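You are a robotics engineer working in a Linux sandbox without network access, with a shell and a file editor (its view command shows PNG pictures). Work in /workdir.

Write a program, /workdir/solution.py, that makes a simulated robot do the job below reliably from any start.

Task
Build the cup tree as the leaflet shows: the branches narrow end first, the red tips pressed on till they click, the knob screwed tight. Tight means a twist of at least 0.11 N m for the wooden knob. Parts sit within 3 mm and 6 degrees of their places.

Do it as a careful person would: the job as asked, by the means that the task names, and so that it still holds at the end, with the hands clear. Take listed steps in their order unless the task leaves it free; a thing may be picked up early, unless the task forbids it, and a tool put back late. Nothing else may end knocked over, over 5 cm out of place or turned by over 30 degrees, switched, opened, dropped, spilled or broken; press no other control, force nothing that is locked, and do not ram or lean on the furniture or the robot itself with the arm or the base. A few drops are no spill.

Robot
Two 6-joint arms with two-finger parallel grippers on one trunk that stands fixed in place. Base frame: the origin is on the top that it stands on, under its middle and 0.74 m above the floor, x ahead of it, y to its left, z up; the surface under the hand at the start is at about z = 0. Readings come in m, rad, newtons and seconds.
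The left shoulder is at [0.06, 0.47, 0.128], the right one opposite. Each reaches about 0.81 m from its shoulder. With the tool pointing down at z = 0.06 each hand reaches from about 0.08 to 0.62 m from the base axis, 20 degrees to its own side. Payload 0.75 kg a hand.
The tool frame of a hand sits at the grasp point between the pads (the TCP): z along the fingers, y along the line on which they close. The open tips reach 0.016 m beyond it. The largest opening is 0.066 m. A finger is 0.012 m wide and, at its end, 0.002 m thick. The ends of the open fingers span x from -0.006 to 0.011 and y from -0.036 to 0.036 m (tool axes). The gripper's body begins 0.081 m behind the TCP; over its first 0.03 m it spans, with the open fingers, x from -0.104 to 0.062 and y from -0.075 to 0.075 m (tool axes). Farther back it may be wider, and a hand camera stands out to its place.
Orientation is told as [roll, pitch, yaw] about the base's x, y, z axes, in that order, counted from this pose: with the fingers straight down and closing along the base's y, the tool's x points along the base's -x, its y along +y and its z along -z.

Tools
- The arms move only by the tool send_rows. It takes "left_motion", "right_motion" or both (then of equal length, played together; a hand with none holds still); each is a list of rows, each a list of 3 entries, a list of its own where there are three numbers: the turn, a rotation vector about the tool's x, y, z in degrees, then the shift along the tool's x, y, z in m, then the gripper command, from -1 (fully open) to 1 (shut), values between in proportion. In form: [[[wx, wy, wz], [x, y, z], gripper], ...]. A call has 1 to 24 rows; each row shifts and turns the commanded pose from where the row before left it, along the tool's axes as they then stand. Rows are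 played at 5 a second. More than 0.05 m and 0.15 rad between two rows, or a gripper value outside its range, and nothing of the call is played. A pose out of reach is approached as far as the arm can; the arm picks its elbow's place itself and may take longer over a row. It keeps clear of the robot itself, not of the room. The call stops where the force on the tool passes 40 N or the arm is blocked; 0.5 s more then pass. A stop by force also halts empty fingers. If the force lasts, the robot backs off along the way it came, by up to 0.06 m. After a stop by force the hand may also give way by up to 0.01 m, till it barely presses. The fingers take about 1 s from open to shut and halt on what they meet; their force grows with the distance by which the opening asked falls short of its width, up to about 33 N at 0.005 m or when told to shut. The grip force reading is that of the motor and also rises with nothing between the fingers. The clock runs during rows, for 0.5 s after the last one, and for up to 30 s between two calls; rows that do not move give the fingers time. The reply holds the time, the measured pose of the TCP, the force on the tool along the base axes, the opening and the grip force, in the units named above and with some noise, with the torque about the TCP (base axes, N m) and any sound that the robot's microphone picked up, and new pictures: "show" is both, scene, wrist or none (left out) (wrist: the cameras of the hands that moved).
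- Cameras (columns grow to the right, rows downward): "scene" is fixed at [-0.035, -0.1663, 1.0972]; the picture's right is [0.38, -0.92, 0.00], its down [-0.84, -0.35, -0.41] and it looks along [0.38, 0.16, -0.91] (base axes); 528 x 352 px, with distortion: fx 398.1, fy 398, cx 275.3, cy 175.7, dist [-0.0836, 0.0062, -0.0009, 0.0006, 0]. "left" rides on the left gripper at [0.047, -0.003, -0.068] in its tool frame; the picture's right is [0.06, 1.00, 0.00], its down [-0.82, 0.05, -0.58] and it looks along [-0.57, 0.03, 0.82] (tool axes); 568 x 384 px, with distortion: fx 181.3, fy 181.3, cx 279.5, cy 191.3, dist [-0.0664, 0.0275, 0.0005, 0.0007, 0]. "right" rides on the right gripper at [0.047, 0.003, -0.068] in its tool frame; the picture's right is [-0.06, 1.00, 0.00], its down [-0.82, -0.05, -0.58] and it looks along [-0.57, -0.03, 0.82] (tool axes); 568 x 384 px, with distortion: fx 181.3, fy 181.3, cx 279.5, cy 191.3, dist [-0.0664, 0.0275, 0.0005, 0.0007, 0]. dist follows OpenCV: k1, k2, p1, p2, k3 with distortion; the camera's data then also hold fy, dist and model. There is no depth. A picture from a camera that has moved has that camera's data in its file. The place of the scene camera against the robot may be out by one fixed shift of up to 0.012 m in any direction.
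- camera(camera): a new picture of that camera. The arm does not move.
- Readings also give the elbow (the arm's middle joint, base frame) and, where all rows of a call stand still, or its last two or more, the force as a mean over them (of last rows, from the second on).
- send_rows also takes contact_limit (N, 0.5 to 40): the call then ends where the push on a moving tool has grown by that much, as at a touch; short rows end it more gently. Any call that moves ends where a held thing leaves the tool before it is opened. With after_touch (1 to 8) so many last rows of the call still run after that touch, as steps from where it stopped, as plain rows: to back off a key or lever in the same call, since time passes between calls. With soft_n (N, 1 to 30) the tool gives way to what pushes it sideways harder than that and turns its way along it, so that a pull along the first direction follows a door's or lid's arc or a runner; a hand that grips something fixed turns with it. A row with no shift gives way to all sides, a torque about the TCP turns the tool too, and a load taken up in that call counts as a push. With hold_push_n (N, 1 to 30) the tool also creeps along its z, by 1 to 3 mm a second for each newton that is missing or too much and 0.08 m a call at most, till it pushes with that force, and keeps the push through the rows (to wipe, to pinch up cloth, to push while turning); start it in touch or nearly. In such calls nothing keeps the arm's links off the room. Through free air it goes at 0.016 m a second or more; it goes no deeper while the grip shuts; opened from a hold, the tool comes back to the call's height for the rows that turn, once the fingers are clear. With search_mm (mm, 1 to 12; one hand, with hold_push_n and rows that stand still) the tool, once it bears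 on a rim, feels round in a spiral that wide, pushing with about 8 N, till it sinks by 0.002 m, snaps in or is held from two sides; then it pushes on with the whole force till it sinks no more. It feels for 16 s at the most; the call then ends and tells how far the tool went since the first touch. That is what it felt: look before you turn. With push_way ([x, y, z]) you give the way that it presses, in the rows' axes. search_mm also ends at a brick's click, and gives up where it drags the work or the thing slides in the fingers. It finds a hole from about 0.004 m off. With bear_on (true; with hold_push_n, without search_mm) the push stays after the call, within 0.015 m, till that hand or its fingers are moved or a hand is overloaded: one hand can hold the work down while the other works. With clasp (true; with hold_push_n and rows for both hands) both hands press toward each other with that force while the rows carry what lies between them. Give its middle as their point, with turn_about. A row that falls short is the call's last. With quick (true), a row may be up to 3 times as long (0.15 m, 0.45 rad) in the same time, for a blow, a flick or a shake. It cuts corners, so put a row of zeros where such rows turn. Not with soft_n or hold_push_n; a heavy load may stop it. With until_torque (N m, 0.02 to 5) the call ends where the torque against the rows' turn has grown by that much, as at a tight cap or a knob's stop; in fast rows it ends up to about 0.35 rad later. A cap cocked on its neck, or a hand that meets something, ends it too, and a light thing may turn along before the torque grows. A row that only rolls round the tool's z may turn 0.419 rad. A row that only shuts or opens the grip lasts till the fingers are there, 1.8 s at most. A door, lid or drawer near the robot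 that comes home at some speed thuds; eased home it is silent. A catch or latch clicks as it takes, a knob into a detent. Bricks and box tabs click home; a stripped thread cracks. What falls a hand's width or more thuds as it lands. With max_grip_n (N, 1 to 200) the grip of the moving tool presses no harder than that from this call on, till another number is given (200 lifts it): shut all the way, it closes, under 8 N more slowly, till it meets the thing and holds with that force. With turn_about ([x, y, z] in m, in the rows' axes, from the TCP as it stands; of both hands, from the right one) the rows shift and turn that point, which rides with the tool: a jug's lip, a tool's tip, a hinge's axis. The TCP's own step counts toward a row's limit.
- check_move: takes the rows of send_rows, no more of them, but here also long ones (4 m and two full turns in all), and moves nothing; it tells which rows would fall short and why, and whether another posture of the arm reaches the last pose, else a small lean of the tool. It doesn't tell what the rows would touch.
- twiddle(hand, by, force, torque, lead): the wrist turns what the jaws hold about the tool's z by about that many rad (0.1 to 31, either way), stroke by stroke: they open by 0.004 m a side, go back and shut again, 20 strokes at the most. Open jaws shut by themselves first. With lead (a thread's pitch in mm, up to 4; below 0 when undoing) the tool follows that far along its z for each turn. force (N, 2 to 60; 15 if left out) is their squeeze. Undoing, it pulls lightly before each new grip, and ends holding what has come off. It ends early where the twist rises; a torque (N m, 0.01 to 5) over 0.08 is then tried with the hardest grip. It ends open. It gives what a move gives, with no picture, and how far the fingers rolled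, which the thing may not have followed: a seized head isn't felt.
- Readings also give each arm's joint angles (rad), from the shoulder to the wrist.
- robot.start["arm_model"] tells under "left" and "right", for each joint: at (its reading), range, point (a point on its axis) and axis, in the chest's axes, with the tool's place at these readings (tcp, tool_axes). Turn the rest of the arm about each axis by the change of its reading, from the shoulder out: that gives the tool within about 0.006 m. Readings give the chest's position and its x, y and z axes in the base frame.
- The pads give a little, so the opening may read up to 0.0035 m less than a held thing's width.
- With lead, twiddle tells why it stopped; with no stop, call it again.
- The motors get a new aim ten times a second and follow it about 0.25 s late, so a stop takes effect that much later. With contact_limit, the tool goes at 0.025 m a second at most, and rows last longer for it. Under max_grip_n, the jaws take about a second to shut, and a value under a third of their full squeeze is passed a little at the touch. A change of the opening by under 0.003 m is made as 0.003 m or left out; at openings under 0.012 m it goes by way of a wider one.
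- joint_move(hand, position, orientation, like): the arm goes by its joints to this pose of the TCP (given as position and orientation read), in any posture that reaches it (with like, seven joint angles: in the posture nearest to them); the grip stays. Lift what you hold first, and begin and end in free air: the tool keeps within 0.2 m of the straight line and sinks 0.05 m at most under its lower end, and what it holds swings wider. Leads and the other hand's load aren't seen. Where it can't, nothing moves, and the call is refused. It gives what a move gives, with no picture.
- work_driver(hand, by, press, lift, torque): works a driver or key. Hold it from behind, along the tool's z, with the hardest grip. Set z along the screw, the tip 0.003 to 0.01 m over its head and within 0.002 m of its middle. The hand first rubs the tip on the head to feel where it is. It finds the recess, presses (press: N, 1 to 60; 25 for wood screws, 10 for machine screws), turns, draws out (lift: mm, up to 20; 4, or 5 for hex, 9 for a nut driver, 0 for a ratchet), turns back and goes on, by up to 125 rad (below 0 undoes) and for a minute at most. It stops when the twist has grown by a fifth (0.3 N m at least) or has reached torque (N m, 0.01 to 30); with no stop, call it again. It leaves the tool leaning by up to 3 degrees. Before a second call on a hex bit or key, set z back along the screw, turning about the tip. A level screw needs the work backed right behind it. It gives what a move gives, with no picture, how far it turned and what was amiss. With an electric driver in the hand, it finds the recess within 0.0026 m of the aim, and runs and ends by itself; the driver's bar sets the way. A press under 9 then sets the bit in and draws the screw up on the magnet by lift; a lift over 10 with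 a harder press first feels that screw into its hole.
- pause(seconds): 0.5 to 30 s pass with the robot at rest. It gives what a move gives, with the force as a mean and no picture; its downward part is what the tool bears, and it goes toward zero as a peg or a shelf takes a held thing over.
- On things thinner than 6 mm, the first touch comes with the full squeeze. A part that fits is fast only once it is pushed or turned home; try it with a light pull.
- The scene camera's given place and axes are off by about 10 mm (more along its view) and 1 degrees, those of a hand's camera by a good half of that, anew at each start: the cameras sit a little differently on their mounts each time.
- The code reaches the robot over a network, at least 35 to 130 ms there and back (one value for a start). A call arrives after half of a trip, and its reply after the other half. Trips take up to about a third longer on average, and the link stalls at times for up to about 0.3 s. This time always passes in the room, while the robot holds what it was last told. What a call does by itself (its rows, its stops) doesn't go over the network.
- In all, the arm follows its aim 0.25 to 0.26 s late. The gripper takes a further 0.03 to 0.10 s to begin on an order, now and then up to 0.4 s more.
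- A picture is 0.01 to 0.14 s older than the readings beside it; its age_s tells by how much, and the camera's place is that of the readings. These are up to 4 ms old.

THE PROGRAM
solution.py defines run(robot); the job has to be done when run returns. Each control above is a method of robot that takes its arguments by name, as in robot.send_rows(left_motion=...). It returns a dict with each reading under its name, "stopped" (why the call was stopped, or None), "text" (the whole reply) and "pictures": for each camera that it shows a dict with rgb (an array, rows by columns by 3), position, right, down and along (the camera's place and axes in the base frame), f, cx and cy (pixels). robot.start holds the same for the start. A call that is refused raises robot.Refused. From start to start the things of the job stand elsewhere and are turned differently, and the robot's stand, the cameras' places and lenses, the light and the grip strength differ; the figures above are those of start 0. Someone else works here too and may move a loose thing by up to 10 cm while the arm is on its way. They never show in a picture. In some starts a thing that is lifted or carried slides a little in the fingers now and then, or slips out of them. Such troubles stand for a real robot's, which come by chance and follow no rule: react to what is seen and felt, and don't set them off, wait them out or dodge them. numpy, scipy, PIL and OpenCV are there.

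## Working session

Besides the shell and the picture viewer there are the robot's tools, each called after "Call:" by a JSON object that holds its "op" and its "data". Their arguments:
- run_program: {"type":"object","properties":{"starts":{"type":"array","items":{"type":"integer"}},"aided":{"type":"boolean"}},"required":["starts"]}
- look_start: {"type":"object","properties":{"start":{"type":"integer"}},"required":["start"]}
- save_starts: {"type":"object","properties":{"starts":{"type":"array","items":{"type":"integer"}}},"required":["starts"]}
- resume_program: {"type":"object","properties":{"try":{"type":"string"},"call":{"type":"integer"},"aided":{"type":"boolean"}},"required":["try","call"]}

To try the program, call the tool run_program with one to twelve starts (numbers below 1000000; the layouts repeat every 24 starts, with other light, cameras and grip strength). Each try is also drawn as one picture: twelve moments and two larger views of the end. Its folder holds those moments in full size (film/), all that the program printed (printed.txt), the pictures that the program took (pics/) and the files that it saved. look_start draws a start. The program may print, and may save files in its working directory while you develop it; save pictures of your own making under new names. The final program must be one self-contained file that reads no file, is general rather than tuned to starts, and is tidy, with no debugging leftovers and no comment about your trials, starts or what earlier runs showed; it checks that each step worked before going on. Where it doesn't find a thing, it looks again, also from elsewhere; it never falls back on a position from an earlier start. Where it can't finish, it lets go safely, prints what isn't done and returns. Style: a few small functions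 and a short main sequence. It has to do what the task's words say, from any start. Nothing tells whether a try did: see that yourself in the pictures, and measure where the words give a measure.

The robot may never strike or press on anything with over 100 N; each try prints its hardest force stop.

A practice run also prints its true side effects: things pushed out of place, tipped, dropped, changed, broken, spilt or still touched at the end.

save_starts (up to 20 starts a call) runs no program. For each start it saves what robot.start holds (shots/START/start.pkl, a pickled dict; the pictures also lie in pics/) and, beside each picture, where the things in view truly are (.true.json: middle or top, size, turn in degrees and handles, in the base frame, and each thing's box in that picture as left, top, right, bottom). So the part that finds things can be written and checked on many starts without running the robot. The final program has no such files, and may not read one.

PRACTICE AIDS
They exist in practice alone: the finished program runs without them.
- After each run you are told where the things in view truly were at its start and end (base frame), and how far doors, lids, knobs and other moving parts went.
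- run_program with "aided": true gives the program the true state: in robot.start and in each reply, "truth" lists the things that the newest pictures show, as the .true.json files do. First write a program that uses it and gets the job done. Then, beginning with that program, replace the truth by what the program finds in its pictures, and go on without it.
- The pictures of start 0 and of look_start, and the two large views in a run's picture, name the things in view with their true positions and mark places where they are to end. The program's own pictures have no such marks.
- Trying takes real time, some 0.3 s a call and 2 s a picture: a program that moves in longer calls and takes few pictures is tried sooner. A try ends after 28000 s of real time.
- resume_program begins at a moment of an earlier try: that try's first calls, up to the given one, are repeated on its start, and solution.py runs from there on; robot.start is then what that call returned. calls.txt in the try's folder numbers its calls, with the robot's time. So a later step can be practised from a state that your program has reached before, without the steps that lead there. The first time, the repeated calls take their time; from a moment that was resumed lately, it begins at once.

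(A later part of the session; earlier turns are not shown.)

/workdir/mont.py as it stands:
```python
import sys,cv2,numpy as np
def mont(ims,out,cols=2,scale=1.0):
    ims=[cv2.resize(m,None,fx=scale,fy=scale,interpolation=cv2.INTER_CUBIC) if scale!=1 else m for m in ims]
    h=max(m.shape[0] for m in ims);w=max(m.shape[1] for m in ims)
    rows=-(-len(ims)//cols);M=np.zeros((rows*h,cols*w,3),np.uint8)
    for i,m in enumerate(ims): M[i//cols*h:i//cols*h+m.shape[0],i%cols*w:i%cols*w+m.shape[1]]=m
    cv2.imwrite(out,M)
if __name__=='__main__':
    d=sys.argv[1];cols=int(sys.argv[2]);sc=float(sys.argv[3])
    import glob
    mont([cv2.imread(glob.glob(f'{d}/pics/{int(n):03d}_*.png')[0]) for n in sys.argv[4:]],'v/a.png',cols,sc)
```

```bash
cd /workdir; python3 -c "
import pickle,numpy as np
exec(open('explore_lib.txt').read())
np.set_printoptions(suppress=True,linewidth=200)
m,log=pickle.load(open('runs/005_start0/log.pkl','rb'))
for i,(p,R,r) in enumerate(log[:64]):
    print(i,np.round(p*1000,1),np.round(np.array(r['left_position'])*1000,1),np.round(np.degrees(r['left_orientation']),1),r['left_joint angles'],r['left_force'])
for i,(p,R,r) in enumerate(log[64:]):
    e=np.array(r['left_position'])-p
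    if np.linalg.norm(e)>0.02: print(i,p,r['text']);break
"
```

```text
0 [260. 200. 300.] [259.5 202.6 298. ] [ 0.4  0.  -0.2] [0.932, -0.058, 0.0, 1.405, -0.003, 1.799, 0.927] [-4.3, 5.9, -5.7]
1 [260. 200. 300.] [259.8 202.1 298.3] [ 0.3 -0.1 -0.1] [0.932, -0.058, 0.0, 1.401, -0.003, 1.801, 0.929] [-4.8, 6.3, -6.0]
2 [260. 200. 300.] [259.9 202.1 298.5] [ 0.3 -0.1 -0.1] [0.932, -0.056, 0.0, 1.401, -0.003, 1.801, 0.929] [-5.1, 6.5, -6.3]
3 [260. 200. 300.] [260.  202.1 298.6] [ 0.3 -0.1 -0.1] [0.932, -0.056, 0.0, 1.401, -0.003, 1.801, 0.929] [-4.3, 6.3, -6.9]
4 [261. 200. 300.] [260.5 201.4 298.4] [ 0.3 -0.1 -0.1] [0.932, -0.052, 0.0, 1.396, -0.003, 1.801, 0.929] [-4.6, 6.7, -6.6]
5 [262. 200. 300.] [261.  200.5 298.2] [ 0.4 -0.1 -0.1] [0.932, -0.049, 0.0, 1.393, -0.003, 1.801, 0.929] [-5.3, 6.0, -5.8]
6 [263. 200. 300.] [262.  200.6 298.7] [0.4 0.  0. ] [0.93, -0.047, 0.0, 1.388, -0.003, 1.805, 0.929] [-4.0, 6.2, -6.9]
7 [264. 200. 300.] [262.8 200.8 298.6] [0.4 0.  0. ] [0.929, -0.045, 0.0, 1.388, -0.003, 1.805, 0.927] [-5.0, 6.5, -5.9]
8 [265. 200. 300.] [263.4 200.8 298.3] [0.4 0.  0. ] [0.927, -0.044, 0.0, 1.388, -0.003, 1.805, 0.925] [-4.4, 6.2, -5.2]
9 [266. 200. 300.] [264.4 200.4 298.6] [0.4 0.  0. ] [0.925, -0.04, 0.0, 1.382, -0.003, 1.805, 0.922] [-5.1, 5.9, -6.3]
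10 [267. 200. 300.] [264.8 200.5 298.7] [ 0.4 -0.1  0. ] [0.923, -0.04, 0.0, 1.382, -0.005, 1.805, 0.922] [-3.5, 5.1, -4.6]
11 [268. 200. 300.] [266.3 200.3 298.2] [ 0.4 -0.1  0. ] [0.922, -0.037, 0.0, 1.379, -0.005, 1.805, 0.918] [-5.1, 6.7, -5.7]
12 [267. 200. 300.] [266.4 200.3 298.3] [ 0.4 -0.1  0. ] [0.922, -0.037, 0.0, 1.379, -0.005, 1.805, 0.918] [-0.4, 0.6, 1.2]
13 [266. 200. 300.] [266.4 200.3 298.3] [ 0.4 -0.1  0. ] [0.922, -0.037, 0.0, 1.379, -0.005, 1.805, 0.918] [-0.2, -0.6, 0.3]
14 [265. 200. 300.] [266.  199.9 298.2] [ 0.4 -0.1 -0.1] [0.923, -0.037, 0.0, 1.379, -0.005, 1.805, 0.918] [-0.2, -0.1, 1.5]
15 [264. 200. 300.] [265.8 199.8 298.1] [ 0.4 -0.1 -0.1] [0.923, -0.037, 0.0, 1.379, -0.005, 1.805, 0.92] [3.2, -4.0, 4.5]
16 [263. 200. 300.] [264.5 199.  298. ] [ 0.4 -0.1 -0.1] [0.929, -0.037, 0.0, 1.379, -0.005, 1.805, 0.923] [3.2, -4.6, 3.8]
17 [262. 200. 300.] [263.3 198.4 297.2] [ 0.6  0.  -0.1] [0.93, -0.037, 0.0, 1.384, -0.005, 1.805, 0.927] [5.5, -6.2, 6.1]
18 [261. 200. 300.] [262.6 198.  296.6] [ 0.7  0.  -0.1] [0.934, -0.037, 0.0, 1.386, -0.005, 1.803, 0.93] [5.7, -7.1, 6.1]
19 [260. 200. 300.] [262.6 198.1 296.5] [ 0.7  0.  -0.1] [0.934, -0.037, 0.0, 1.386, -0.005, 1.803, 0.93] [5.1, -6.7, 5.4]
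20 [259. 200. 300.] [261.3 197.9 295.8] [ 0.8  0.1 -0.1] [0.937, -0.038, 0.0, 1.389, -0.005, 1.803, 0.934] [5.6, -8.5, 6.0]
21 [258. 200. 300.] [260.6 197.6 295.6] [ 0.8  0.1 -0.1] [0.941, -0.038, 0.0, 1.389, -0.005, 1.803, 0.937] [5.2, -8.7, 4.9]
22 [257. 200. 300.] [259.5 196.8 295.2] [ 0.8  0.2 -0.1] [0.942, -0.038, 0.0, 1.391, -0.005, 1.803, 0.939] [6.9, -9.6, 5.3]
23 [256. 200. 300.] [258.1 197.7 295.1] [ 0.9  0.2 -0.1] [0.946, -0.042, 0.0, 1.396, -0.005, 1.803, 0.942] [6.2, -8.5, 6.7]
24 [256. 201. 300.] [258.1 197.8 295.1] [ 0.9  0.2 -0.1] [0.946, -0.044, 0.0, 1.396, -0.005, 1.803, 0.942] [7.0, -8.1, 5.4]
25 [256. 202. 300.] [257.4 198.5 295.4] [ 0.9  0.2 -0.1] [0.946, -0.047, 0.0, 1.4, -0.005, 1.803, 0.942] [5.9, -8.9, 5.7]
26 [256. 203. 300.] [256.8 199.3 295.9] [ 0.8  0.1 -0.1] [0.946, -0.051, 0.0, 1.403, -0.007, 1.803, 0.942] [5.0, -8.2, 5.6]
27 [256. 204. 300.] [257.  199.9 296.1] [0.8 0.1 0. ] [0.944, -0.052, 0.0, 1.405, -0.007, 1.803, 0.942] [5.7, -8.5, 5.4]
28 [256. 205. 300.] [256.3 201.9 295.6] [0.8 0.1 0. ] [0.942, -0.058, 0.0, 1.412, -0.007, 1.801, 0.939] [4.9, -7.5, 4.6]
29 [256. 206. 300.] [256.5 202.5 295.9] [0.8 0.1 0. ] [0.941, -0.061, 0.0, 1.414, -0.007, 1.801, 0.939] [5.6, -8.2, 5.4]
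30 [256. 207. 300.] [256.6 203.  296.2] [0.7 0.1 0. ] [0.941, -0.061, 0.0, 1.415, -0.007, 1.801, 0.937] [5.8, -8.1, 4.8]
31 [256. 208. 300.] [256.7 204.3 295.6] [0.8 0.1 0. ] [0.937, -0.063, 0.0, 1.419, -0.007, 1.799, 0.935] [5.7, -8.6, 5.4]
32 [256. 207. 300.] [256.6 204.3 295.6] [0.8 0.1 0. ] [0.937, -0.065, 0.0, 1.419, -0.007, 1.799, 0.935] [5.8, -9.5, 5.3]
33 [256. 206. 300.] [256.6 204.4 295.6] [0.8 0.1 0. ] [0.937, -0.065, 0.0, 1.419, -0.007, 1.799, 0.935] [4.0, -5.2, 2.5]
34 [256. 205. 300.] [256.6 204.4 295.6] [0.8 0.1 0. ] [0.937, -0.065, 0.0, 1.419, -0.007, 1.799, 0.935] [1.1, -1.7, -1.5]
35 [256. 204. 300.] [256.2 204.1 295.7] [ 0.8  0.1 -0.1] [0.939, -0.065, 0.0, 1.419, -0.007, 1.799, 0.935] [-0.5, 0.4, -2.9]
36 [256. 203. 300.] [255.6 203.4 296.5] [ 0.7  0.  -0.1] [0.942, -0.065, 0.0, 1.417, -0.007, 1.799, 0.939] [-2.4, 4.0, -4.6]
37 [256. 202. 300.] [255.6 202.8 297.2] [ 0.6 -0.1 -0.1] [0.942, -0.065, 0.0, 1.414, -0.007, 1.799, 0.939] [-2.9, 6.5, -5.7]
38 [256. 201. 300.] [255.3 201.7 298. ] [ 0.5 -0.2 -0.1] [0.944, -0.065, 0.0, 1.412, -0.007, 1.799, 0.941] [-4.2, 6.9, -6.1]
39 [256. 200. 300.] [255.3 201.6 298. ] [ 0.5 -0.2 -0.1] [0.946, -0.065, 0.0, 1.412, -0.007, 1.799, 0.941] [-3.3, 7.8, -4.6]
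40 [256. 199. 300.] [255.7 200.8 298.1] [ 0.5 -0.2 -0.1] [0.946, -0.061, 0.0, 1.407, -0.007, 1.799, 0.942] [-5.3, 7.1, -5.6]
41 [256. 198. 300.] [255.5 199.3 297.8] [ 0.4 -0.2 -0.1] [0.949, -0.058, 0.0, 1.403, -0.007, 1.799, 0.946] [-3.8, 7.3, -5.8]
42 [256. 197. 300.] [255.5 199.2 297.9] [ 0.4 -0.2 -0.1] [0.949, -0.058, 0.0, 1.403, -0.007, 1.799, 0.946] [-4.0, 6.3, -6.4]
43 [256. 196. 300.] [255.6 197.5 298.1] [ 0.4 -0.2 -0.1] [0.953, -0.052, 0.0, 1.398, -0.007, 1.799, 0.948] [-4.9, 6.4, -6.0]
44 [256. 196. 301.] [255.7 197.4 298.6] [ 0.4 -0.2 -0.1] [0.953, -0.052, 0.0, 1.396, -0.007, 1.801, 0.948] [-3.9, 6.1, -6.8]
45 [256. 196. 302.] [255.7 197.4 300.2] [ 0.3 -0.3 -0.1] [0.953, -0.052, 0.0, 1.389, -0.007, 1.806, 0.948] [-5.1, 6.8, -7.1]
46 [256. 196. 303.] [256.  196.8 301.1] [ 0.4 -0.3 -0.1] [0.953, -0.047, 0.0, 1.382, -0.007, 1.81, 0.948] [-4.7, 7.1, -6.3]
47 [256. 196. 304.] [255.4 196.7 301.8] [ 0.4 -0.2 -0.1] [0.955, -0.047, 0.0, 1.379, -0.007, 1.813, 0.949] [-3.2, 6.3, -6.4]
48 [256. 196. 305.] [255.4 196.6 302.7] [ 0.4 -0.3 -0.1] [0.955, -0.047, 0.0, 1.377, -0.007, 1.815, 0.949] [-4.5, 6.0, -7.2]
49 [256. 196. 306.] [255.5 196.9 303.5] [ 0.4 -0.3 -0.1] [0.955, -0.047, 0.0, 1.374, -0.007, 1.819, 0.949] [-5.0, 7.3, -6.4]
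50 [256. 196. 307.] [255.3 197.2 304.7] [ 0.4 -0.3 -0.1] [0.955, -0.045, 0.0, 1.368, -0.007, 1.824, 0.949] [-4.0, 7.0, -5.7]
51 [256. 196. 308.] [255.3 196.7 305.7] [ 0.4 -0.3 -0.1] [0.955, -0.045, 0.0, 1.363, -0.007, 1.827, 0.949] [-5.2, 6.5, -6.8]
52 [256. 196. 307.] [255.3 196.7 305.8] [ 0.4 -0.3 -0.1] [0.955, -0.045, 0.0, 1.363, -0.007, 1.827, 0.949] [-4.7, 6.6, -6.4]
53 [256. 196. 306.] [255.4 196.6 305.8] [ 0.4 -0.3 -0.1] [0.955, -0.045, 0.0, 1.363, -0.007, 1.827, 0.949] [-2.7, 3.2, -1.8]
54 [256. 196. 305.] [255.9 196.1 305.5] [ 0.1 -0.4 -0.1] [0.955, -0.045, 0.0, 1.363, -0.007, 1.822, 0.949] [1.9, -1.2, 4.8]
55 [256. 196. 304.] [256.  196.1 305.3] [ 0.1 -0.4 -0.1] [0.955, -0.045, 0.0, 1.363, -0.007, 1.82, 0.949] [1.3, -0.9, 3.6]
56 [256. 196. 303.] [256.2 195.8 303.6] [ 0.2 -0.4 -0.1] [0.955, -0.045, 0.0, 1.37, -0.007, 1.815, 0.949] [2.4, -1.3, 4.5]
57 [256. 196. 302.] [256.3 195.6 303.3] [ 0.2 -0.4 -0.1] [0.955, -0.045, 0.0, 1.372, -0.007, 1.813, 0.949] [2.5, -1.5, 4.9]
58 [256. 196. 301.] [256.5 195.  301.5] [ 0.2 -0.4 -0.1] [0.955, -0.045, 0.0, 1.377, -0.007, 1.808, 0.949] [1.9, -3.0, 4.5]
59 [256. 196. 300.] [256.4 195.1 299.8] [ 0.3 -0.3 -0.1] [0.955, -0.045, 0.0, 1.382, -0.007, 1.805, 0.949] [3.7, -3.5, 4.6]
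60 [256. 196. 299.] [256.4 195.3 298.3] [ 0.4 -0.3 -0.1] [0.955, -0.045, 0.0, 1.389, -0.007, 1.801, 0.949] [3.0, -3.0, 5.6]
61 [256. 196. 298.] [256.5 195.1 296.7] [ 0.4 -0.2 -0.1] [0.955, -0.045, 0.0, 1.393, -0.007, 1.798, 0.949] [2.9, -3.8, 5.6]
62 [256. 196. 297.] [256.5 195.  296.4] [ 0.4 -0.2 -0.1] [0.955, -0.045, 0.0, 1.395, -0.007, 1.796, 0.949] [2.7, -4.7, 5.3]
63 [256. 196. 296.] [256.7 194.9 294.9] [ 0.5 -0.2 -0.1] [0.955, -0.045, 0.0, 1.4, -0.007, 1.791, 0.949] [3.3, -4.3, 4.9]
4 [0.30307702 0.16975616 0.36977679] time: 56.8
left_position: [0.3029, 0.1632, 0.3347]
left_orientation: [0.131, 0.146, 0.627]
left_force: [-8.2, 10.1, -10.2]
left_wrist_torque: [-0.16, -0.05, 0.0]
left_grip_width: 0.0659
left_gripper_force: 0.0
left_joint angles: [0.834, 0.33, 0.0, 0.764, 0.161, 2.19, 1.534]
left_elbow: [0.1629, 0.356, 0.3929]
left hand out of reach, approached as far as the arm can: row 7 (row 7: joint 5 at its end (1 is at the shoulder); short by 0.008 m and 0.105 rad)
right_position: [0.301, -0.4696, 0.3247]
right_orientation: [-0.005, 0.014, 0.005]
right_force: [0.1, -0.9, -0.7]
right_wrist_torque: [-0.01, -0.02, 0.01]
right_grip_width: 0.0659
right_gripper_force: 0.0
right_joint angles: [0.005, -0.332, 0.0, 1.587, -0.005, 1.901, -0.003]
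right_elbow: [0.019, -0.47, 0.431]
left joints allow a turn about the tool's z of: [4.538, -1.396]
chest position: [0.0, -0.0001, 0.1281]
chest axes: [[1.0, 0.0, 0.0], [0.0, 1.0, 0.0], [0.0, 0.0, 1.0]]
```

```bash
cd /workdir; cat > kin.py <<'EOF'
import numpy as np
from scipy.spatial.transform import Rotation as Rot
R0=np.diag([-1.,1,-1])
def ori2R(o): return Rot.from_euler('xyz',o).as_matrix()@R0
def rx(a): c,s=np.cos(a),np.sin(a); return np.array([[1,0,0],[0,c,-s],[0,s,c]])
def ry(a): c,s=np.cos(a),np.sin(a); return np.array([[c,0,s],[0,1,0],[-s,0,c]])
def rz(a): c,s=np.cos(a),np.sin(a); return np.array([[c,-s,0],[s,c,0],[0,0,1]])
UP,OFF,FORE,HAND=0.3059,0.1960,0.3,0.1997
FL=ry(np.pi/2)
def sh(side): return np.array([0.06,0.47 if side=='left' else -0.47,0.128])
def fk(side,q):
    m=-1 if side=='left' else 1
    A=rz(m*q[0]); el=sh(side)+A@ry(q[1]+OFF)@[0,0,UP]
    F=A@ry(q[1]+q[2]-np.pi/2); w=el+F[:,0]*FORE
    R=F@rx(m*q[3])@ry(q[4])@rx(m*q[5])@FL
    return w+HAND*R[:,2],R
def ik(side,p,R):
    m=-1 if side=='left' else 1
    w=p-HAND*R[:,2]-sh(side); a=np.arctan2(w[1],w[0]); r=np.hypot(w[0],w[1]); d=np.hypot(r,w[2])
    if d>UP+FORE-1e-4: return None
    b=np.arctan2(r,w[2])-np.arccos((UP**2+d*d-FORE**2)/(2*UP*d))
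    f=np.arctan2(-(w[2]-UP*np.cos(b)),r-UP*np.sin(b))
    M=(rz(a)@ry(f)).T@R@FL.T
    q5=np.arccos(np.clip(M[0,0],-1,1)); q4=np.arctan2(M[1,0],-M[2,0]); q6=np.arctan2(M[0,1],M[0,2])
    return np.array([m*a,b-OFF,f+np.pi/2-(b-OFF),m*q4,q5,m*q6])
EOF
python3 -c "
import pickle,numpy as np
from kin import *
np.set_printoptions(suppress=True,linewidth=200)
m,log=pickle.load(open('runs/005_start0/log.pkl','rb'))
E=[]
for i,(p,R,r) in enumerate(log):
    q=np.delete(r['left_joint angles'],2); pf,Rf=fk('left',q); Rm=ori2R(r['left_orientation'])
    E.append(np.r_[(pf-r['left_position'])*1000,np.degrees(Rot.from_matrix(Rf@Rm.T).as_rotvec())])
    if i<68 and i%2==0:
        qc=ik('left',p,R); print(i,np.round(qc,4),np.round((ik('left',np.array(r['left_position']),Rm)-qc)*1000,1),np.round((q-qc)*1000,1))
E=np.array(E);print(E.mean(0),E.std(0),np.abs(E).max(0))
"
```

```text
0 [ 0.9332 -0.0515  1.3903  0.      1.8028  0.9332] [-0.9 -5.9 13.7 -4.3 -2.1 -5.9] [-1.2 -6.5 14.7 -3.  -3.8 -6.2]
2 [ 0.9332 -0.0515  1.3903  0.      1.8028  0.9332] [-0.8 -5.2 11.2 -4.7 -3.1 -3.8] [-1.2 -4.5 10.7 -3.  -1.8 -4.2]
4 [ 0.9309 -0.0495  1.3879  0.      1.8031  0.9309] [ 1.4 -4.2 10.3 -4.7 -3.3 -1.6] [ 1.1 -2.5  8.1 -3.  -2.1 -1.9]
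6 [ 0.9261 -0.0454  1.3832  0.      1.8038  0.9261] [ 3.8 -0.9  5.5 -4.3  1.   2.8] [ 3.9 -1.6  4.8 -3.   1.2  2.9]
8 [ 0.9214 -0.0412  1.3784  0.      1.8044  0.9214] [ 4.8 -3.   9.4 -4.3 -0.7  3.8] [ 5.6 -2.8  9.6 -3.   0.6  3.6]
10 [ 0.9167 -0.0371  1.3735  0.      1.8051  0.9167] [ 7.7 -4.   9.1 -6.  -0.7  6.3] [ 6.3 -2.9  8.5 -5.  -0.1  5.3]
12 [ 0.9167 -0.0371  1.3735  0.      1.8051  0.9167] [ 4.3 -0.5  6.4 -6.  -1.6  2.9] [ 5.3  0.1  5.5 -5.  -0.1  1.3]
14 [ 0.9214 -0.0412  1.3784  0.      1.8044  0.9214] [ 1.3  3.9  1.7 -6.  -1.2 -2.1] [ 1.6  4.2  0.6 -5.   0.6 -3.4]
16 [ 0.9261 -0.0454  1.3832  0.      1.8038  0.9261] [ 1.7  7.2 -1.5 -6.  -1.3 -1.7] [ 2.9  8.4 -4.2 -5.   1.2 -3.1]
18 [ 0.9309 -0.0495  1.3879  0.      1.8031  0.9309] [ 3.9 12.7 -3.  -7.3 -0.   0.3] [ 3.1 12.5 -1.9 -5.  -0.1 -0.9]
20 [ 0.9356 -0.0535  1.3926  0.      1.8025  0.9356] [ 2.2 15.7 -3.7 -6.9  0.5 -1.4] [ 1.4 15.5 -3.6 -5.   0.5 -1.6]
22 [ 0.9405 -0.0576  1.3972  0.      1.8019  0.9405] [ 3.  19.1 -5.5 -6.  -0.5 -0.3] [ 1.5 19.6 -6.2 -5.   1.1 -1.5]
24 [ 0.9411 -0.0623  1.4027  0.      1.8013  0.9411] [ 4.3 18.7 -4.7 -6.5 -0.1  0.9] [ 4.9 18.3 -6.7 -5.   1.7  0.9]
26 [ 0.9376 -0.0678  1.4089  0.      1.8005  0.9376] [ 8.5 17.1 -5.4 -6.8  0.9  5. ] [ 8.4 16.8 -5.9 -7.   2.5  4.4]
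28 [ 0.934  -0.0733  1.4151  0.      1.7998  0.934 ] [ 8.8 14.2 -1.  -6.8 -0.7  7.3] [ 8.  15.3 -3.1 -7.   1.2  5. ]
30 [ 0.9303 -0.0787  1.4212  0.      1.7991  0.9303] [ 9.5 16.1 -5.2 -6.4 -0.7  8.1] [10.7 17.7 -6.2 -7.   1.9  6.7]
32 [ 0.9303 -0.0787  1.4212  0.      1.7991  0.9303] [ 7.9 13.2  0.2 -7.7 -1.5  6.3] [ 6.7 13.7 -2.2 -7.  -0.1  4.7]
34 [ 0.934  -0.0733  1.4151  0.      1.7998  0.934 ] [ 4.1  7.5  6.6 -7.7 -2.2  2.4] [ 3.   8.3  3.9 -7.  -0.8  1. ]
36 [ 0.9376 -0.0678  1.4089  0.      1.8005  0.9376] [ 4.5  1.9  9.8 -7.3 -2.1  0.9] [ 4.4  2.8  8.1 -7.  -1.5  1.4]
38 [ 0.9411 -0.0623  1.4027  0.      1.8013  0.9411] [ 5.1 -1.2  8.2 -7.9 -1.5  1.3] [ 2.9 -2.7  9.3 -7.  -2.3 -0.1]
40 [ 0.9446 -0.0568  1.3964  0.      1.802   0.9446] [ 2.2 -3.3 10.3 -7.9 -1.5 -1.6] [ 1.4 -4.2 10.6 -7.  -3.  -2.6]
42 [ 0.9481 -0.0513  1.39    0.      1.8029  0.9481] [ 1.3 -6.1 14.2 -6.7 -4.2 -2.2] [ 0.9 -6.7 13.  -7.  -3.9 -2.1]
44 [ 0.9499 -0.0477  1.3824  0.      1.8068  0.9499] [ 2.2 -3.7 12.6 -6.7 -4.9 -1.3] [ 3.1 -4.3 13.6 -7.  -5.8 -1.9]
46 [ 0.9499 -0.046   1.3736  0.      1.814   0.9499] [ 3.4 -1.9  8.8 -8.4 -4.1 -0.5] [ 3.1 -1.   8.4 -7.  -4.  -1.9]
48 [ 0.9499 -0.0443  1.3647  0.      1.8211  0.9499] [ 5.2 -3.  11.3 -8.4 -5.6  1.2] [ 5.1 -2.7 12.3 -7.  -6.1 -0.9]
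50 [ 0.9499 -0.0425  1.3558  0.      1.8283  0.9499] [ 4.5 -4.9 13.6 -8.4 -5.9  0.4] [ 5.1 -2.5 12.2 -7.  -4.3 -0.9]
52 [ 0.9499 -0.0425  1.3558  0.      1.8283  0.9499] [ 5.3 -2.5  7.1 -8.4 -1.8  1.2] [ 5.1 -2.5  7.2 -7.  -1.3 -0.9]
54 [ 0.9499 -0.0443  1.3647  0.      1.8211  0.9499] [ 4.1 -1.7  0.3 -7.1 -1.   0.4] [ 5.1 -0.7 -1.7 -7.   0.9 -0.9]
56 [ 0.9499 -0.046   1.3736  0.      1.814   0.9499] [ 4.3  0.3 -2.4 -7.7  0.5  0.4] [ 5.1  1.  -3.6 -7.   1.  -0.9]
58 [ 0.9499 -0.0477  1.3824  0.      1.8068  0.9499] [ 4.9  3.1 -5.3 -7.7  0.6  1.1] [ 5.1  2.7 -5.4 -7.   1.2 -0.9]
60 [ 0.9499 -0.0493  1.3912  0.      1.7997  0.9499] [ 5.1  4.1 -2.3 -8.4  1.   1.2] [ 5.1  4.3 -2.2 -7.   1.3 -0.9]
62 [ 0.9499 -0.0509  1.3998  0.      1.7927  0.9499] [ 4.8  5.6 -4.4 -7.5  2.2  1.2] [ 5.1  5.9 -4.8 -7.   3.3 -0.9]
64 [ 0.8677 -0.1851  1.6734  0.1403  1.0734  1.9317] [ 0.6 18.1 -4.3 -1.3  4.8 -6.7] [-0.7 17.1 -3.4 -0.3  3.6 -8.7]
66 [ 0.877  -0.1852  1.6959  0.128   1.0956  1.948 ] [  3.6  17.2  -8.2 -10.6   4.3   5.9] [ 4.  17.2 -7.9 -9.   4.4  5. ]
[-0.06800136 -0.04954954  0.07921459  0.0012403   0.03777148 -0.05125843] [0.24324718 0.26604546 0.29373875 0.05839828 0.05579663 0.06346435] [0.62317248 0.64188119 1.09864687 0.16325981 0.20815514 0.1984025 ]
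```

```bash
cd /workdir; cat >> kin.py <<'EOF'
def jac(side,q):
    p,R=fk(side,q); J=np.zeros((6,6))
    for i in range(6):
        d=np.array(q,float); d[i]+=1e-6; p2,R2=fk(side,d)
        J[:3,i]=(p2-p)/1e-6; J[3:,i]=Rot.from_matrix(R2@R.T).as_rotvec()/1e-6
    return J
EOF
python3 -c "
import pickle,numpy as np
from kin import *
np.set_printoptions(suppress=True,linewidth=200)
m,log=pickle.load(open('runs/005_start0/log.pkl','rb'))
E=[];T=[]
for i,(p,R,r) in enumerate(log[:68]):
    q=np.delete(r['left_joint angles'],2); qc=ik('left',p,R)
    E.append((q-qc)*1000); T.append(jac('left',q).T@np.r_[r['left_force'],r['left_wrist_torque']])
E=np.array(E);T=np.array(T)
for j in range(6):
    A=np.c_[T[:,j],np.ones(len(T))]; c=np.linalg.lstsq(A,E[:,j],rcond=None)[0]; print(j,c,(A@c-E[:,j]).std(),E[:,j].std(),T[:,j].min(),T[:,j].max())
print(np.c_[E,T].round(2)[::3])
T=np.array([jac('left',np.delete(r['left_joint angles'],2)).T@np.r_[r['left_force'],r['left_wrist_torque']] for p,R,r in log[64:]])
print(np.percentile(T,[2,10,25,50,75,90,98],axis=0).round(2))
"
```

```text
0 [1.81795881 4.19586856] 2.6323471161158576 2.656032381119397 -0.6165974272711492 0.37176289457132305
1 [-5.77253976  5.19305891] 7.848410577348707 8.415565622596196 -1.016229166119441 0.9203960998985509
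2 [2.82661881 2.42571549] 2.3408513230168304 7.23100248410286 -3.1570047199019644 2.943787542427635
3 [ 3.14836998 -6.13714211] 2.0700148815940365 2.105720027010526 -0.33194776609618964 0.2627878508230989
4 [-1.41585395 -0.2931268 ] 1.929350132525301 2.7525263790498156 -2.204222549541041 1.7922688295299287
5 [43.63749063  0.77469475] 3.2186130303096436 3.4300582957114307 -0.08168738826027254 0.049031410481583486
[[-1.25 -6.49 14.73 -3.   -3.83 -6.25 -0.02  0.46  2.43 -0.07  1.25 -0.01]
 [-1.25 -4.49 10.73 -3.   -1.83 -4.25 -0.06  0.81  2.82 -0.03  1.31 -0.05]
 [ 3.89 -1.64  4.82 -3.    1.22  2.89 -0.17  0.84  2.75 -0.06  1.24  0.  ]
 [ 5.95 -0.86  6.04 -3.    0.22  2.95  0.18  0.73  2.78  0.15  1.47 -0.01]
 [ 5.29  0.05  5.48 -5.   -0.12  1.29 -0.03 -0.36 -0.09  0.06  0.31  0.01]
 [-0.75  6.3  -1.79 -5.    0.89 -3.75 -0.01 -0.44 -1.77  0.1  -0.8  -0.03]
 [ 3.14 12.47 -1.92 -5.   -0.14 -0.86 -0.05 -0.31 -2.76  0.01 -1.58 -0.06]
 [ 2.95 17.57 -5.93 -5.    0.77 -1.05  0.37  0.12 -2.7   0.26 -1.92 -0.05]
 [ 4.88 18.34 -6.68 -5.    1.74  0.88 -0.25  0.22 -2.76 -0.11 -1.87 -0.06]
 [ 8.23 18.57 -7.02 -7.    2.85  6.23  0.15  0.05 -2.81  0.12 -1.89 -0.01]
 [10.66 17.74 -6.23 -7.    1.89  6.66 -0.01  0.09 -2.73  0.07 -1.96  0.05]
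 [ 4.84 11.03  0.83 -7.   -0.45  2.84 -0.01  0.4  -1.49  0.02 -1.18 -0.03]
 [ 4.44  2.84  8.08 -7.   -1.51  1.44 -0.11  0.64  1.86 -0.02  0.82 -0.03]
 [ 3.12 -5.41 12.47 -7.   -2.65 -1.88 -0.62  0.2   2.52 -0.33  1.73 -0.02]
 [ 0.87 -6.72 12.99 -7.   -3.87 -2.13 -0.14  0.84  2.83 -0.04  1.46 -0.01]
 [ 3.14 -5.15 10.96 -7.   -4.4  -1.86  0.07  0.68  2.94  0.07  1.46 -0.01]
 [ 5.14 -2.73 12.25 -7.   -6.12 -0.86  0.07  0.92  2.86  0.12  1.3  -0.01]
 [ 5.14 -3.43 11.73 -7.   -4.89 -0.86  0.12  0.56  2.76  0.14  1.41  0.03]
 [ 5.14 -0.73 -1.75 -7.    0.88 -0.86 -0.31 -1.02 -1.42 -0.15 -0.19  0.02]
 [ 5.14  1.85 -6.04 -7.    2.6  -0.86 -0.38 -1.   -1.59 -0.2  -0.35 -0.01]
 [ 5.14  4.3  -2.15 -7.    1.26 -0.86 -0.24 -0.95 -1.96 -0.15 -0.6  -0.  ]
 [ 5.14  6.63 -4.09 -7.    1.87 -0.86 -0.05 -0.53 -1.94  0.01 -0.86 -0.01]
 [ 4.04 17.25 -7.95 -8.95  4.36  5.   -0.33 -0.07 -2.59  0.06 -1.8   0.03]]
[[-1.48 -1.51 -4.16 -0.41 -3.98 -0.1 ]
 [-1.01 -0.92 -3.55 -0.26 -3.39 -0.05]
 [-0.45 -0.27 -2.73 -0.13 -2.08 -0.03]
 [-0.01  0.09 -0.94 -0.01 -0.44 -0.  ]
 [ 0.44  0.65  2.15  0.1   1.57  0.03]
 [ 1.06  1.17  2.74  0.3   2.55  0.06]
 [ 1.85  1.91  3.7   0.58  3.08  0.07]]
```

```bash
cd /workdir; cat kin.py > explore_lib.txt; cat >> explore_lib.txt <<'EOF'
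import cv2, os, sys, pickle, time
np.set_printoptions(suppress=True,linewidth=200)
def rpy(r,p,y): return ori2R(np.radians([r,p,y]))
def unit(v): v=np.asarray(v,float); return v/np.linalg.norm(v)
LO=np.array([-3.05,-1.81,0.035,-3.05,-1.83,-3.05]);HI=np.array([3.05,1.22,3.1,3.05,2.199,3.05])
def reach(side,p,R):
    q=ik(side,p,R); return q is not None and (q>LO+0.03).all() and (q<HI-0.03).all()
SH=[];LOG=[]
def frame(z,xhint):
    z=unit(z); y=unit(np.cross(z,xhint)); return np.c_[np.cross(y,z),y,z]
def sph(az,tilt): az,tilt=np.radians([az,tilt]); return np.array([np.sin(tilt)*np.cos(az),np.sin(tilt)*np.sin(az),np.cos(tilt)])
class Arm:
    def __init__(s,robot,side):
        s.r=robot;s.side=side;s.last=robot.start
        s.p,s.R=s.meas();s.g=-1.
        w=robot.start[side+'_grip_width']
        if w<0.06: s.g=1.
    def meas(s): return np.array(s.last[s.side+'_position']),ori2R(s.last[s.side+'_orientation'])
    def rows(s,p,R,step=0.045,ang=0.14,n=None):
        d=np.asarray(p)-s.p; w=Rot.from_matrix(s.R.T@R).as_rotvec()
        n=n or max(1,int(np.ceil(max(np.linalg.norm(d)/step,np.linalg.norm(w)/ang))))
        out=[];Rc=s.R.copy()
        for i in range(n):
            out.append([np.degrees(w/n).tolist(),(Rc.T@d/n).tolist(),s.g])
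            Rc=Rc@Rot.from_rotvec(w/n).as_matrix()
            if not reach(s.side,s.p+d*(i+1)/n,Rc): print('UNREACH',s.p+d*(i+1)/n,ik(s.side,s.p+d*(i+1)/n,Rc))
        return out
    def send(s,rows,**k):
        s.last=s.r.send_rows(**{s.side+'_motion':rows},**k); s.note(); return s.last
    def note(s):
        t=[l for l in s.last['text'].split('\n') if not any(l.startswith(a) for a in('time','left_','right_','chest','left joints','right joints'))]
        if t: print('   NOTE',t)
        if s.last['stopped']: print('   STOP',s.last['stopped'])
    def go(s,p,R=None,hold=0,step=0.045,ang=0.14,quiet=False,**k):
        R=s.R if R is None else R
        rows=s.rows(p,R,step,ang)+[[[0,0,0],[0,0,0],s.g]]*hold
        s.p,s.R=np.array(p,float),R
        for i in range(0,len(rows),24):
            s.send(rows[i:i+24],**k)
            if s.last['stopped'] or 'out of reach' in s.last['text']: s.p,s.R=s.meas();break
        pm,Rm=s.meas()
        if not quiet: print('go',np.round(p,4),'err mm',np.round(1000*(pm-p),1),'deg',np.round(np.degrees(Rot.from_matrix(Rm@R.T).as_rotvec()),1),'F',s.last[s.side+'_force'],'t',s.last['time'])
        return s.last
    def settle(s,p,R,n=8,tol=0.0006):
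        qt=ik(s.side,p,R)
        for i in range(n):
            pm,Rm=s.meas()
            if np.linalg.norm(pm-p)<tol and Rot.from_matrix(Rm@R.T).magnitude()<0.006: break
            qc=ik(s.side,s.p,s.R); qm=ik(s.side,pm,Rm)
            LOG.append((qt,qc,qm))
            s.go(*fk(s.side,qc+qt-qm),quiet=True)
        print('settle',i,np.round(1000*(s.meas()[0]-p),1))
    def grip(s,g,**k):
        s.g=g; s.send([[[0,0,0],[0,0,0],g]],**k); print('grip',s.last[s.side+'_grip_width'],s.last[s.side+'_gripper_force']); return s.last
def snap(robot,cam,tag=''):
    r=robot.camera(camera=cam); SH.append((tag,cam,r)); pickle.dump(SH,open('shots.pkl','wb')); return r
def show(r,*names):
    for t in r.get('truth',[]):
        if any(n in t['name'] for n in names): print('   T',t['name'],t['centre'],t['yaw'],t['tilt'],t['foot_top_z'])
def view(side,target,az,tilt,dist,row=150,spin=0):
    # camera at target+dist*sph(az,tilt); camera on the side of azimuth az (turned by spin)
    v=-sph(az,tilt); out=np.array([np.cos(np.radians(az+spin)),np.sin(np.radians(az+spin)),0])
    C=frame(v,out+[0,0,1e-3]) if spin else frame(v,sph(az,tilt+90))
    a=np.arctan2(0.57,0.82)+np.arctan((row-191)/181.)
    R=C@ry(a); return np.asarray(target)-v*dist-R@[0.047,0,-0.068],R
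EOF
cat explore_lib.txt > solution.py; cat >> solution.py <<'EOF'
def run(robot):
    L=Arm(robot,'left'); Rr=Arm(robot,'right')
    c=np.array([0.225,0.172,0])
    L.go([0.25,0.26,0.28],rpy(0,0,-40))
    for az,tilt,dist,z in [(180,5,0.2,0.13),(194,35,0.17,0.14),(194,55,0.17,0.14),(150,55,0.17,0.12),(104,60,0.17,0.14),(104,45,0.16,0.12),(104,20,0.19,0.12),(60,30,0.19,0.12),(60,45,0.17,0.14),(14,30,0.19,0.13),(104,20,0.19,0.12)]:
        p,R=view('left',c+[0,0,z],az,tilt,dist,row=120)
        print(az,tilt,p,reach('left',p,R))
        if not reach('left',p,R): continue
        L.go([L.p[0],L.p[1],0.26]); L.go([p[0],p[1],0.26],R); L.go(p,R); snap(robot,'left',(az,tilt))
    L.go([L.p[0],L.p[1],0.26])
    b=np.array([0.273,0.353,0.096]); R=rpy(0,0,15)
    L.go(b+[0,0,0.12],R); L.go(b+[0,0,0.04],R); L.settle(b+[0,0,0.04],R); snap(robot,'left','above')
    L.grip(0.); snap(robot,'left','half')
    L.go(b+[0,0,-0.005],R,step=0.015); L.settle(b+[0,0,-0.005],R); snap(robot,'left','at')
    L.grip(1.); show(snap(robot,'left','gripped'),'branch')
    L.go(b+[0,0,0.06],R,step=0.015); show(snap(robot,'left','lifted'),'branch')
    L.go(b+[0,0,0.15],R); L.go([0.38,0.15,0.26],rpy(0,0,0)); L.go([0.38,-0.02,0.2],rpy(0,0,0)); show(snap(robot,'left','held'),'branch')
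    p,R=view('right',[0.38,-0.02,0.155],-90,80,0.14,row=110); print(p,R,reach('right',p,R))
    Rr.go([0.3,-0.3,0.3]); Rr.go(p+[0,-0.08,0.02],R); Rr.go(p+[0,-0.04,0],R); show(snap(robot,'right','side'),'branch')
    L.go([0.38,-0.02,0.22],rpy(0,0,-90));show(snap(robot,'right','side'),'branch')
    pickle.dump(LOG,open('log.pkl','wb'))
EOF
python3 - <<'EOF'
exec(open('/workdir/explore_lib.txt').read())
c=np.array([0.225,0.172,0])
for az,tilt,dist,z in [(180,5,0.2,0.13),(194,35,0.17,0.14),(194,55,0.17,0.14),(150,55,0.17,0.12),(104,60,0.17,0.14),(104,45,0.16,0.12),(104,20,0.19,0.12),(60,30,0.19,0.12),(60,45,0.17,0.14),(14,30,0.19,0.13),(104,20,0.19,0.12)]:
    p,R=view('left',c+[0,0,z],az,tilt,dist,row=120); print(az,tilt,(p-c).round(3),R[:,2].round(2),R[:,0].round(2),reach('left',p,R))
p,R=view('right',[0.38,-0.02,0.155],-90,80,0.14,row=110); print(p,R,reach('right',p,R))
EOF
```

```text
180 5 [0.019 0.    0.255] [-0.15  0.   -0.99] [-0.99  0.    0.15] True
194 35 [-0.028 -0.007  0.233] [ 0.36  0.09 -0.93] [-0.9  -0.22 -0.37] True
194 55 [-0.057 -0.014  0.218] [ 0.64  0.16 -0.75] [-0.73 -0.18 -0.66] True
150 55 [-0.051  0.029  0.198] [ 0.58 -0.33 -0.75] [-0.65  0.37 -0.66] True
104 60 [-0.016  0.064  0.212] [ 0.18 -0.71 -0.69] [-0.17  0.67 -0.73] True
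104 45 [-0.009  0.036  0.2  ] [ 0.13 -0.51 -0.85] [-0.21  0.83 -0.52] True
104 20 [-0.003  0.01   0.236] [ 0.03 -0.11 -0.99] [-0.24  0.96 -0.12] True
60 30 [0.015 0.026 0.233] [-0.14 -0.25 -0.96] [ 0.48  0.83 -0.29] True
60 45 [0.022 0.039 0.227] [-0.26 -0.45 -0.85] [ 0.43  0.74 -0.52] True
14 30 [0.03  0.007 0.243] [-0.28 -0.07 -0.96] [ 0.93  0.23 -0.29] True
104 20 [-0.003  0.01   0.236] [ 0.03 -0.11 -0.99] [-0.24  0.96 -0.12] True
[ 0.38       -0.07765137  0.19924755] [[ 0.         -1.         -0.        ]
 [-0.35339054 -0.          0.93547588]
 [-0.93547588  0.         -0.35339054]] True
```

```bash
cd /workdir; sed -i "s/az,tilt,dist,row=120)/az,tilt,dist+0.01,row=120)/" solution.py
```

```text
(no output)
```

Call:
{"op": "run_program", "data": {"starts": [0], "aided": true}}

```text
start 0: the program ran to its end; ended at 71 s after 83 calls; force stops 0; side effects: mt arm0 is still touched; picture: runs/006_start0/film.png
truly, at the start (base frame, m): cup tree stand middle [0.225, 0.172, 0.106], turned 104.0 degrees; steel branch middle [0.273, 0.353, 0.051], turned -75.0 degrees; steel branch middle [0.317, 0.364, 0.051], turned -75.0 degrees; steel branch middle [0.362, 0.376, 0.051], turned -75.0 degrees; steel branch middle [0.406, 0.387, 0.051], turned -75.0 degrees; red tip cap middle [0.368, 0.09, 0.01], turned -108.0 degrees; red tip cap middle [0.308, 0.031, 0.01], turned 145.0 degrees; red tip cap middle [0.056, 0.196, 0.01], turned -175.0 degrees; red tip cap middle [0.048, 0.132, 0.01], turned -134.0 degrees; wooden knob middle [0.386, 0.262, 0.018], turned 137.0 degrees; wooden branch holder middle [0.34, 0.37, 0.012], turned 15.0 degrees; white rack base middle [0.275, -0.5, 0.02], turned -90.0 degrees; leaflet middle [0.584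, 0.253, 0.133], turned -90.0 degrees; leaflet middle [0.579, -0.5, 0.133], turned -90.0 degrees; long bright tube middle [0.272, -0.23, 0.022], turned -90.0 degrees; teal locking strip middle [0.382, -0.265, 0.007], turned 0.0 degrees
truly, at the end (base frame, m): cup tree stand middle [0.225, 0.172, 0.106], turned 104.0 degrees; steel branch middle [0.378, 0.054, 0.178], turned -92.0 degrees; steel branch middle [0.316, 0.367, 0.051], turned -77.0 degrees; steel branch middle [0.361, 0.377, 0.051], turned -77.0 degrees; steel branch middle [0.406, 0.388, 0.051], turned -77.0 degrees; red tip cap middle [0.368, 0.09, 0.01], turned -108.0 degrees; red tip cap middle [0.308, 0.031, 0.01], turned 145.0 degrees; red tip cap middle [0.056, 0.196, 0.01], turned -175.0 degrees; red tip cap middle [0.048, 0.132, 0.01], turned -134.0 degrees; wooden knob middle [0.386, 0.262, 0.018], turned 137.0 degrees; black side rail middle [0.33, -0.24, 0.017], turned 0.0 degrees; long bright tube middle [0.272, -0.23, 0.022], turned -90.0 degrees; teal locking strip middle [0.382, -0.265, 0.007], turned 0.0 degrees; long bright tube middle [0.241, -0.23, 0.022], turned -90.0 degrees; orange locking strip middle [0.432, -0.265, 0.007], turned 0.0 degrees; long bright tube middle [0.21, -0.23, 0.022], turned -90.0 degrees
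.273 0.353 0.246] err mm [-0.6  0.4 -5.7] deg [ 0.2  0.6 -0.1] F [1.0, -0.7, -3.8] t 61.7
go [0.38 0.15 0.26] err mm [-1.6  0.4 -1. ] deg [0.6 0.1 0.3] F [-7.9, 9.1, -6.2] t 63.4
UNREACH [0.38  0.048 0.224] None
UNREACH [0.38  0.014 0.212] None
UNREACH [ 0.38 -0.02  0.2 ] None
   NOTE ['left hand out of reach, approached as far as the arm can: row 3 (row 3: the arm is stretched; short by 0.004 m and 0.0 rad)']
go [ 0.38 -0.02  0.2 ] err mm [ 0.4 71.3 20.5] deg [ 1.   0.3 -0.3] F [-3.2, 3.4, 0.8] t 64.7
   T steel branch [0.377, 0.055, 0.18] -89.0 2 [0.135, 0.225]
   T steel branch [0.316, 0.367, 0.051] -77.0 0 [0.006, 0.096]
   T steel branch [0.361, 0.377, 0.051] -77.0 0 [0.006, 0.096]
   T steel branch [0.406, 0.388, 0.051] -77.0 0 [0.006, 0.096]
[ 0.38       -0.07765137  0.19924755] [[ 0.         -1.         -0.        ]
 [-0.35339054 -0.          0.93547588]
 [-0.93547588  0.         -0.35339054]] True
go [ 0.3 -0.3  0.3] err mm [-3.  -3.9 -1. ] deg [-0.7  0.1  0.1] F [-6.0, -4.8, -5.1] t 66.1
go [ 0.38   -0.1577  0.2192] err mm [-2.9 -0.7 -4.1] deg [-1.   0.  -0.1] F [-6.5, -2.7, 0.4] t 69.5
go [ 0.38   -0.1177  0.1992] err mm [-4.  -3.1 -3.8] deg [-0.9  0.2  0.3] F [-7.9, -4.1, 0.4] t 70.3
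   T steel branch [0.378, 0.054, 0.178] -89.0 2 [0.132, 0.223]
   T steel branch [0.316, 0.367, 0.051] -77.0 0 [0.006, 0.096]
   T steel branch [0.361, 0.377, 0.051] -77.0 0 [0.006, 0.096]
   T steel branch [0.406, 0.388, 0.051] -77.0 0 [0.006, 0.096]
UNREACH [0.38036667 0.04535833 0.22045833] None
UNREACH [0.38033333 0.03941667 0.22041667] None
UNREACH [0.3803   0.033475 0.220375] None
UNREACH [0.38026667 0.02753333 0.22033333] None
UNREACH [0.38023333 0.02159167 0.22029167] None
UNREACH [0.3802  0.01565 0.22025] None
UNREACH [0.38016667 0.00970833 0.22020833] None
UNREACH [0.38013333 0.00376667 0.22016667] None
UNREACH [ 0.3801   -0.002175  0.220125] None
UNREACH [ 0.38006667 -0.00811667  0.22008333] None
UNREACH [ 0.38003333 -0.01405833  0.22004167] None
UNREACH [ 0.38 -0.02  0.22] None
   NOTE ['left hand out of reach, approached as far as the arm can: row 1 (row 1: the arm is stretched; short by 0.004 m and 0.07 rad)']
go [ 0.38 -0.02  0.22] err mm [ 1.3 70.3 -0.1] deg [ 0.7 -0.6 86.4] F [-1.5, 2.6, -1.0] t 71.1
   T steel branch [0.378, 0.054, 0.178] -92.0 2 [0.133, 0.223]
   T steel branch [0.316, 0.367, 0.051] -77.0 0 [0.006, 0.096]
   T steel branch [0.361, 0.377, 0.051] -77.0 0 [0.006, 0.096]
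   T steel branch [0.406, 0.388, 0.051] -77.0 0 [0.006, 0.096]
```

```bash
cd /workdir; cat runs/006_start0/printed.txt | grep -v '^go' | head -50; cat > sh.py <<'EOF'
import pickle,sys,cv2,numpy as np
from mont import mont
def load(d):
    import glob
    return pickle.load(open(glob.glob(f'runs/{d}*/shots.pkl')[0],'rb'))
if __name__=='__main__':
    S=load(sys.argv[1]);cols=int(sys.argv[2]);sc=float(sys.argv[3]);x,y,w,h=map(int,sys.argv[4].split(','))
    idx=[int(a) for a in sys.argv[5:]] or range(len(S))
    ims=[]
    for i in idx:
        tag,cam,r=S[i];m=np.ascontiguousarray(r['pictures'][cam]['rgb'][y:y+h,x:x+w,::-1])
        m=cv2.resize(m,None,fx=sc,fy=sc,interpolation=cv2.INTER_CUBIC)
        cv2.putText(m,f'{i} {tag}',(2,12),0,0.45,(0,255,255),1);ims.append(m)
    mont(ims,'v/a.png',cols)
EOF
python3 sh.py 006 6 2 210,0,150,220
```

```text
180 5 [0.243278   0.172      0.26507362] True
194 35 [0.1915245  0.16365362 0.24154162] True
194 55 [0.15984565 0.1557552  0.22361811] True
150 55 [0.16684729 0.20557448 0.20361811] True
104 60 [0.20705393 0.24397774 0.2174475 ] True
104 45 [0.21422538 0.21521466 0.20693699] True
104 20 [0.2216411  0.18547181 0.24580486] True
60 30 [0.24275954 0.20276043 0.24148263] True
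60 45 [0.25080434 0.21669443 0.23400806] True
14 30 [0.25946402 0.18059284 0.25148263] True
104 20 [0.2216411  0.18547181 0.24580486] True
settle 7 [ 0.7 -0.3  0.5]
grip 0.033 0.0
settle 7 [0.2 0.3 0.9]
grip 0.0112 32.8
   T steel branch [0.272, 0.355, 0.051] -75.0 1 [0.006, 0.096]
   T steel branch [0.317, 0.366, 0.051] -76.0 1 [0.006, 0.096]
   T steel branch [0.361, 0.377, 0.051] -76.0 0 [0.006, 0.096]
   T steel branch [0.406, 0.388, 0.051] -76.0 0 [0.006, 0.096]
   T wooden branch holder [0.339, 0.371, 0.012] 14.0 0 [0.0, 0.024]
   T steel branch [0.271, 0.356, 0.111] -75.0 2 [0.065, 0.156]
   T steel branch [0.316, 0.367, 0.051] -77.0 0 [0.006, 0.096]
   T steel branch [0.361, 0.377, 0.051] -77.0 0 [0.006, 0.096]
   T steel branch [0.406, 0.388, 0.051] -77.0 0 [0.006, 0.096]
   T wooden branch holder [0.339, 0.372, 0.012] 13.0 0 [0.0, 0.024]
UNREACH [0.38  0.048 0.224] None
UNREACH [0.38  0.014 0.212] None
UNREACH [ 0.38 -0.02  0.2 ] None
   NOTE ['left hand out of reach, approached as far as the arm can: row 3 (row 3: the arm is stretched; short by 0.004 m and 0.0 rad)']
   T steel branch [0.377, 0.055, 0.18] -89.0 2 [0.135, 0.225]
   T steel branch [0.316, 0.367, 0.051] -77.0 0 [0.006, 0.096]
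   T steel branch [0.361, 0.377, 0.051] -77.0 0 [0.006, 0.096]
   T steel branch [0.406, 0.388, 0.051] -77.0 0 [0.006, 0.096]
[ 0.38       -0.07765137  0.19924755] [[ 0.         -1.         -0.        ]
 [-0.35339054 -0.          0.93547588]
 [-0.93547588  0.         -0.35339054]] True
   T steel branch [0.378, 0.054, 0.178] -89.0 2 [0.132, 0.223]
   T steel branch [0.316, 0.367, 0.051] -77.0 0 [0.006, 0.096]
   T steel branch [0.361, 0.377, 0.051] -77.0 0 [0.006, 0.096]
   T steel branch [0.406, 0.388, 0.051] -77.0 0 [0.006, 0.096]
UNREACH [0.38036667 0.04535833 0.22045833] None
UNREACH [0.38033333 0.03941667 0.22041667] None
UNREACH [0.3803   0.033475 0.220375] None
UNREACH [0.38026667 0.02753333 0.22033333] None
UNREACH [0.38023333 0.02159167 0.22029167] None
UNREACH [0.3802  0.01565 0.22025] None
UNREACH [0.38016667 0.00970833 0.22020833] None
UNREACH [0.38013333 0.00376667 0.22016667] None
UNREACH [ 0.3801   -0.002175  0.220125] None
UNREACH [ 0.38006667 -0.00811667  0.22008333] None
```

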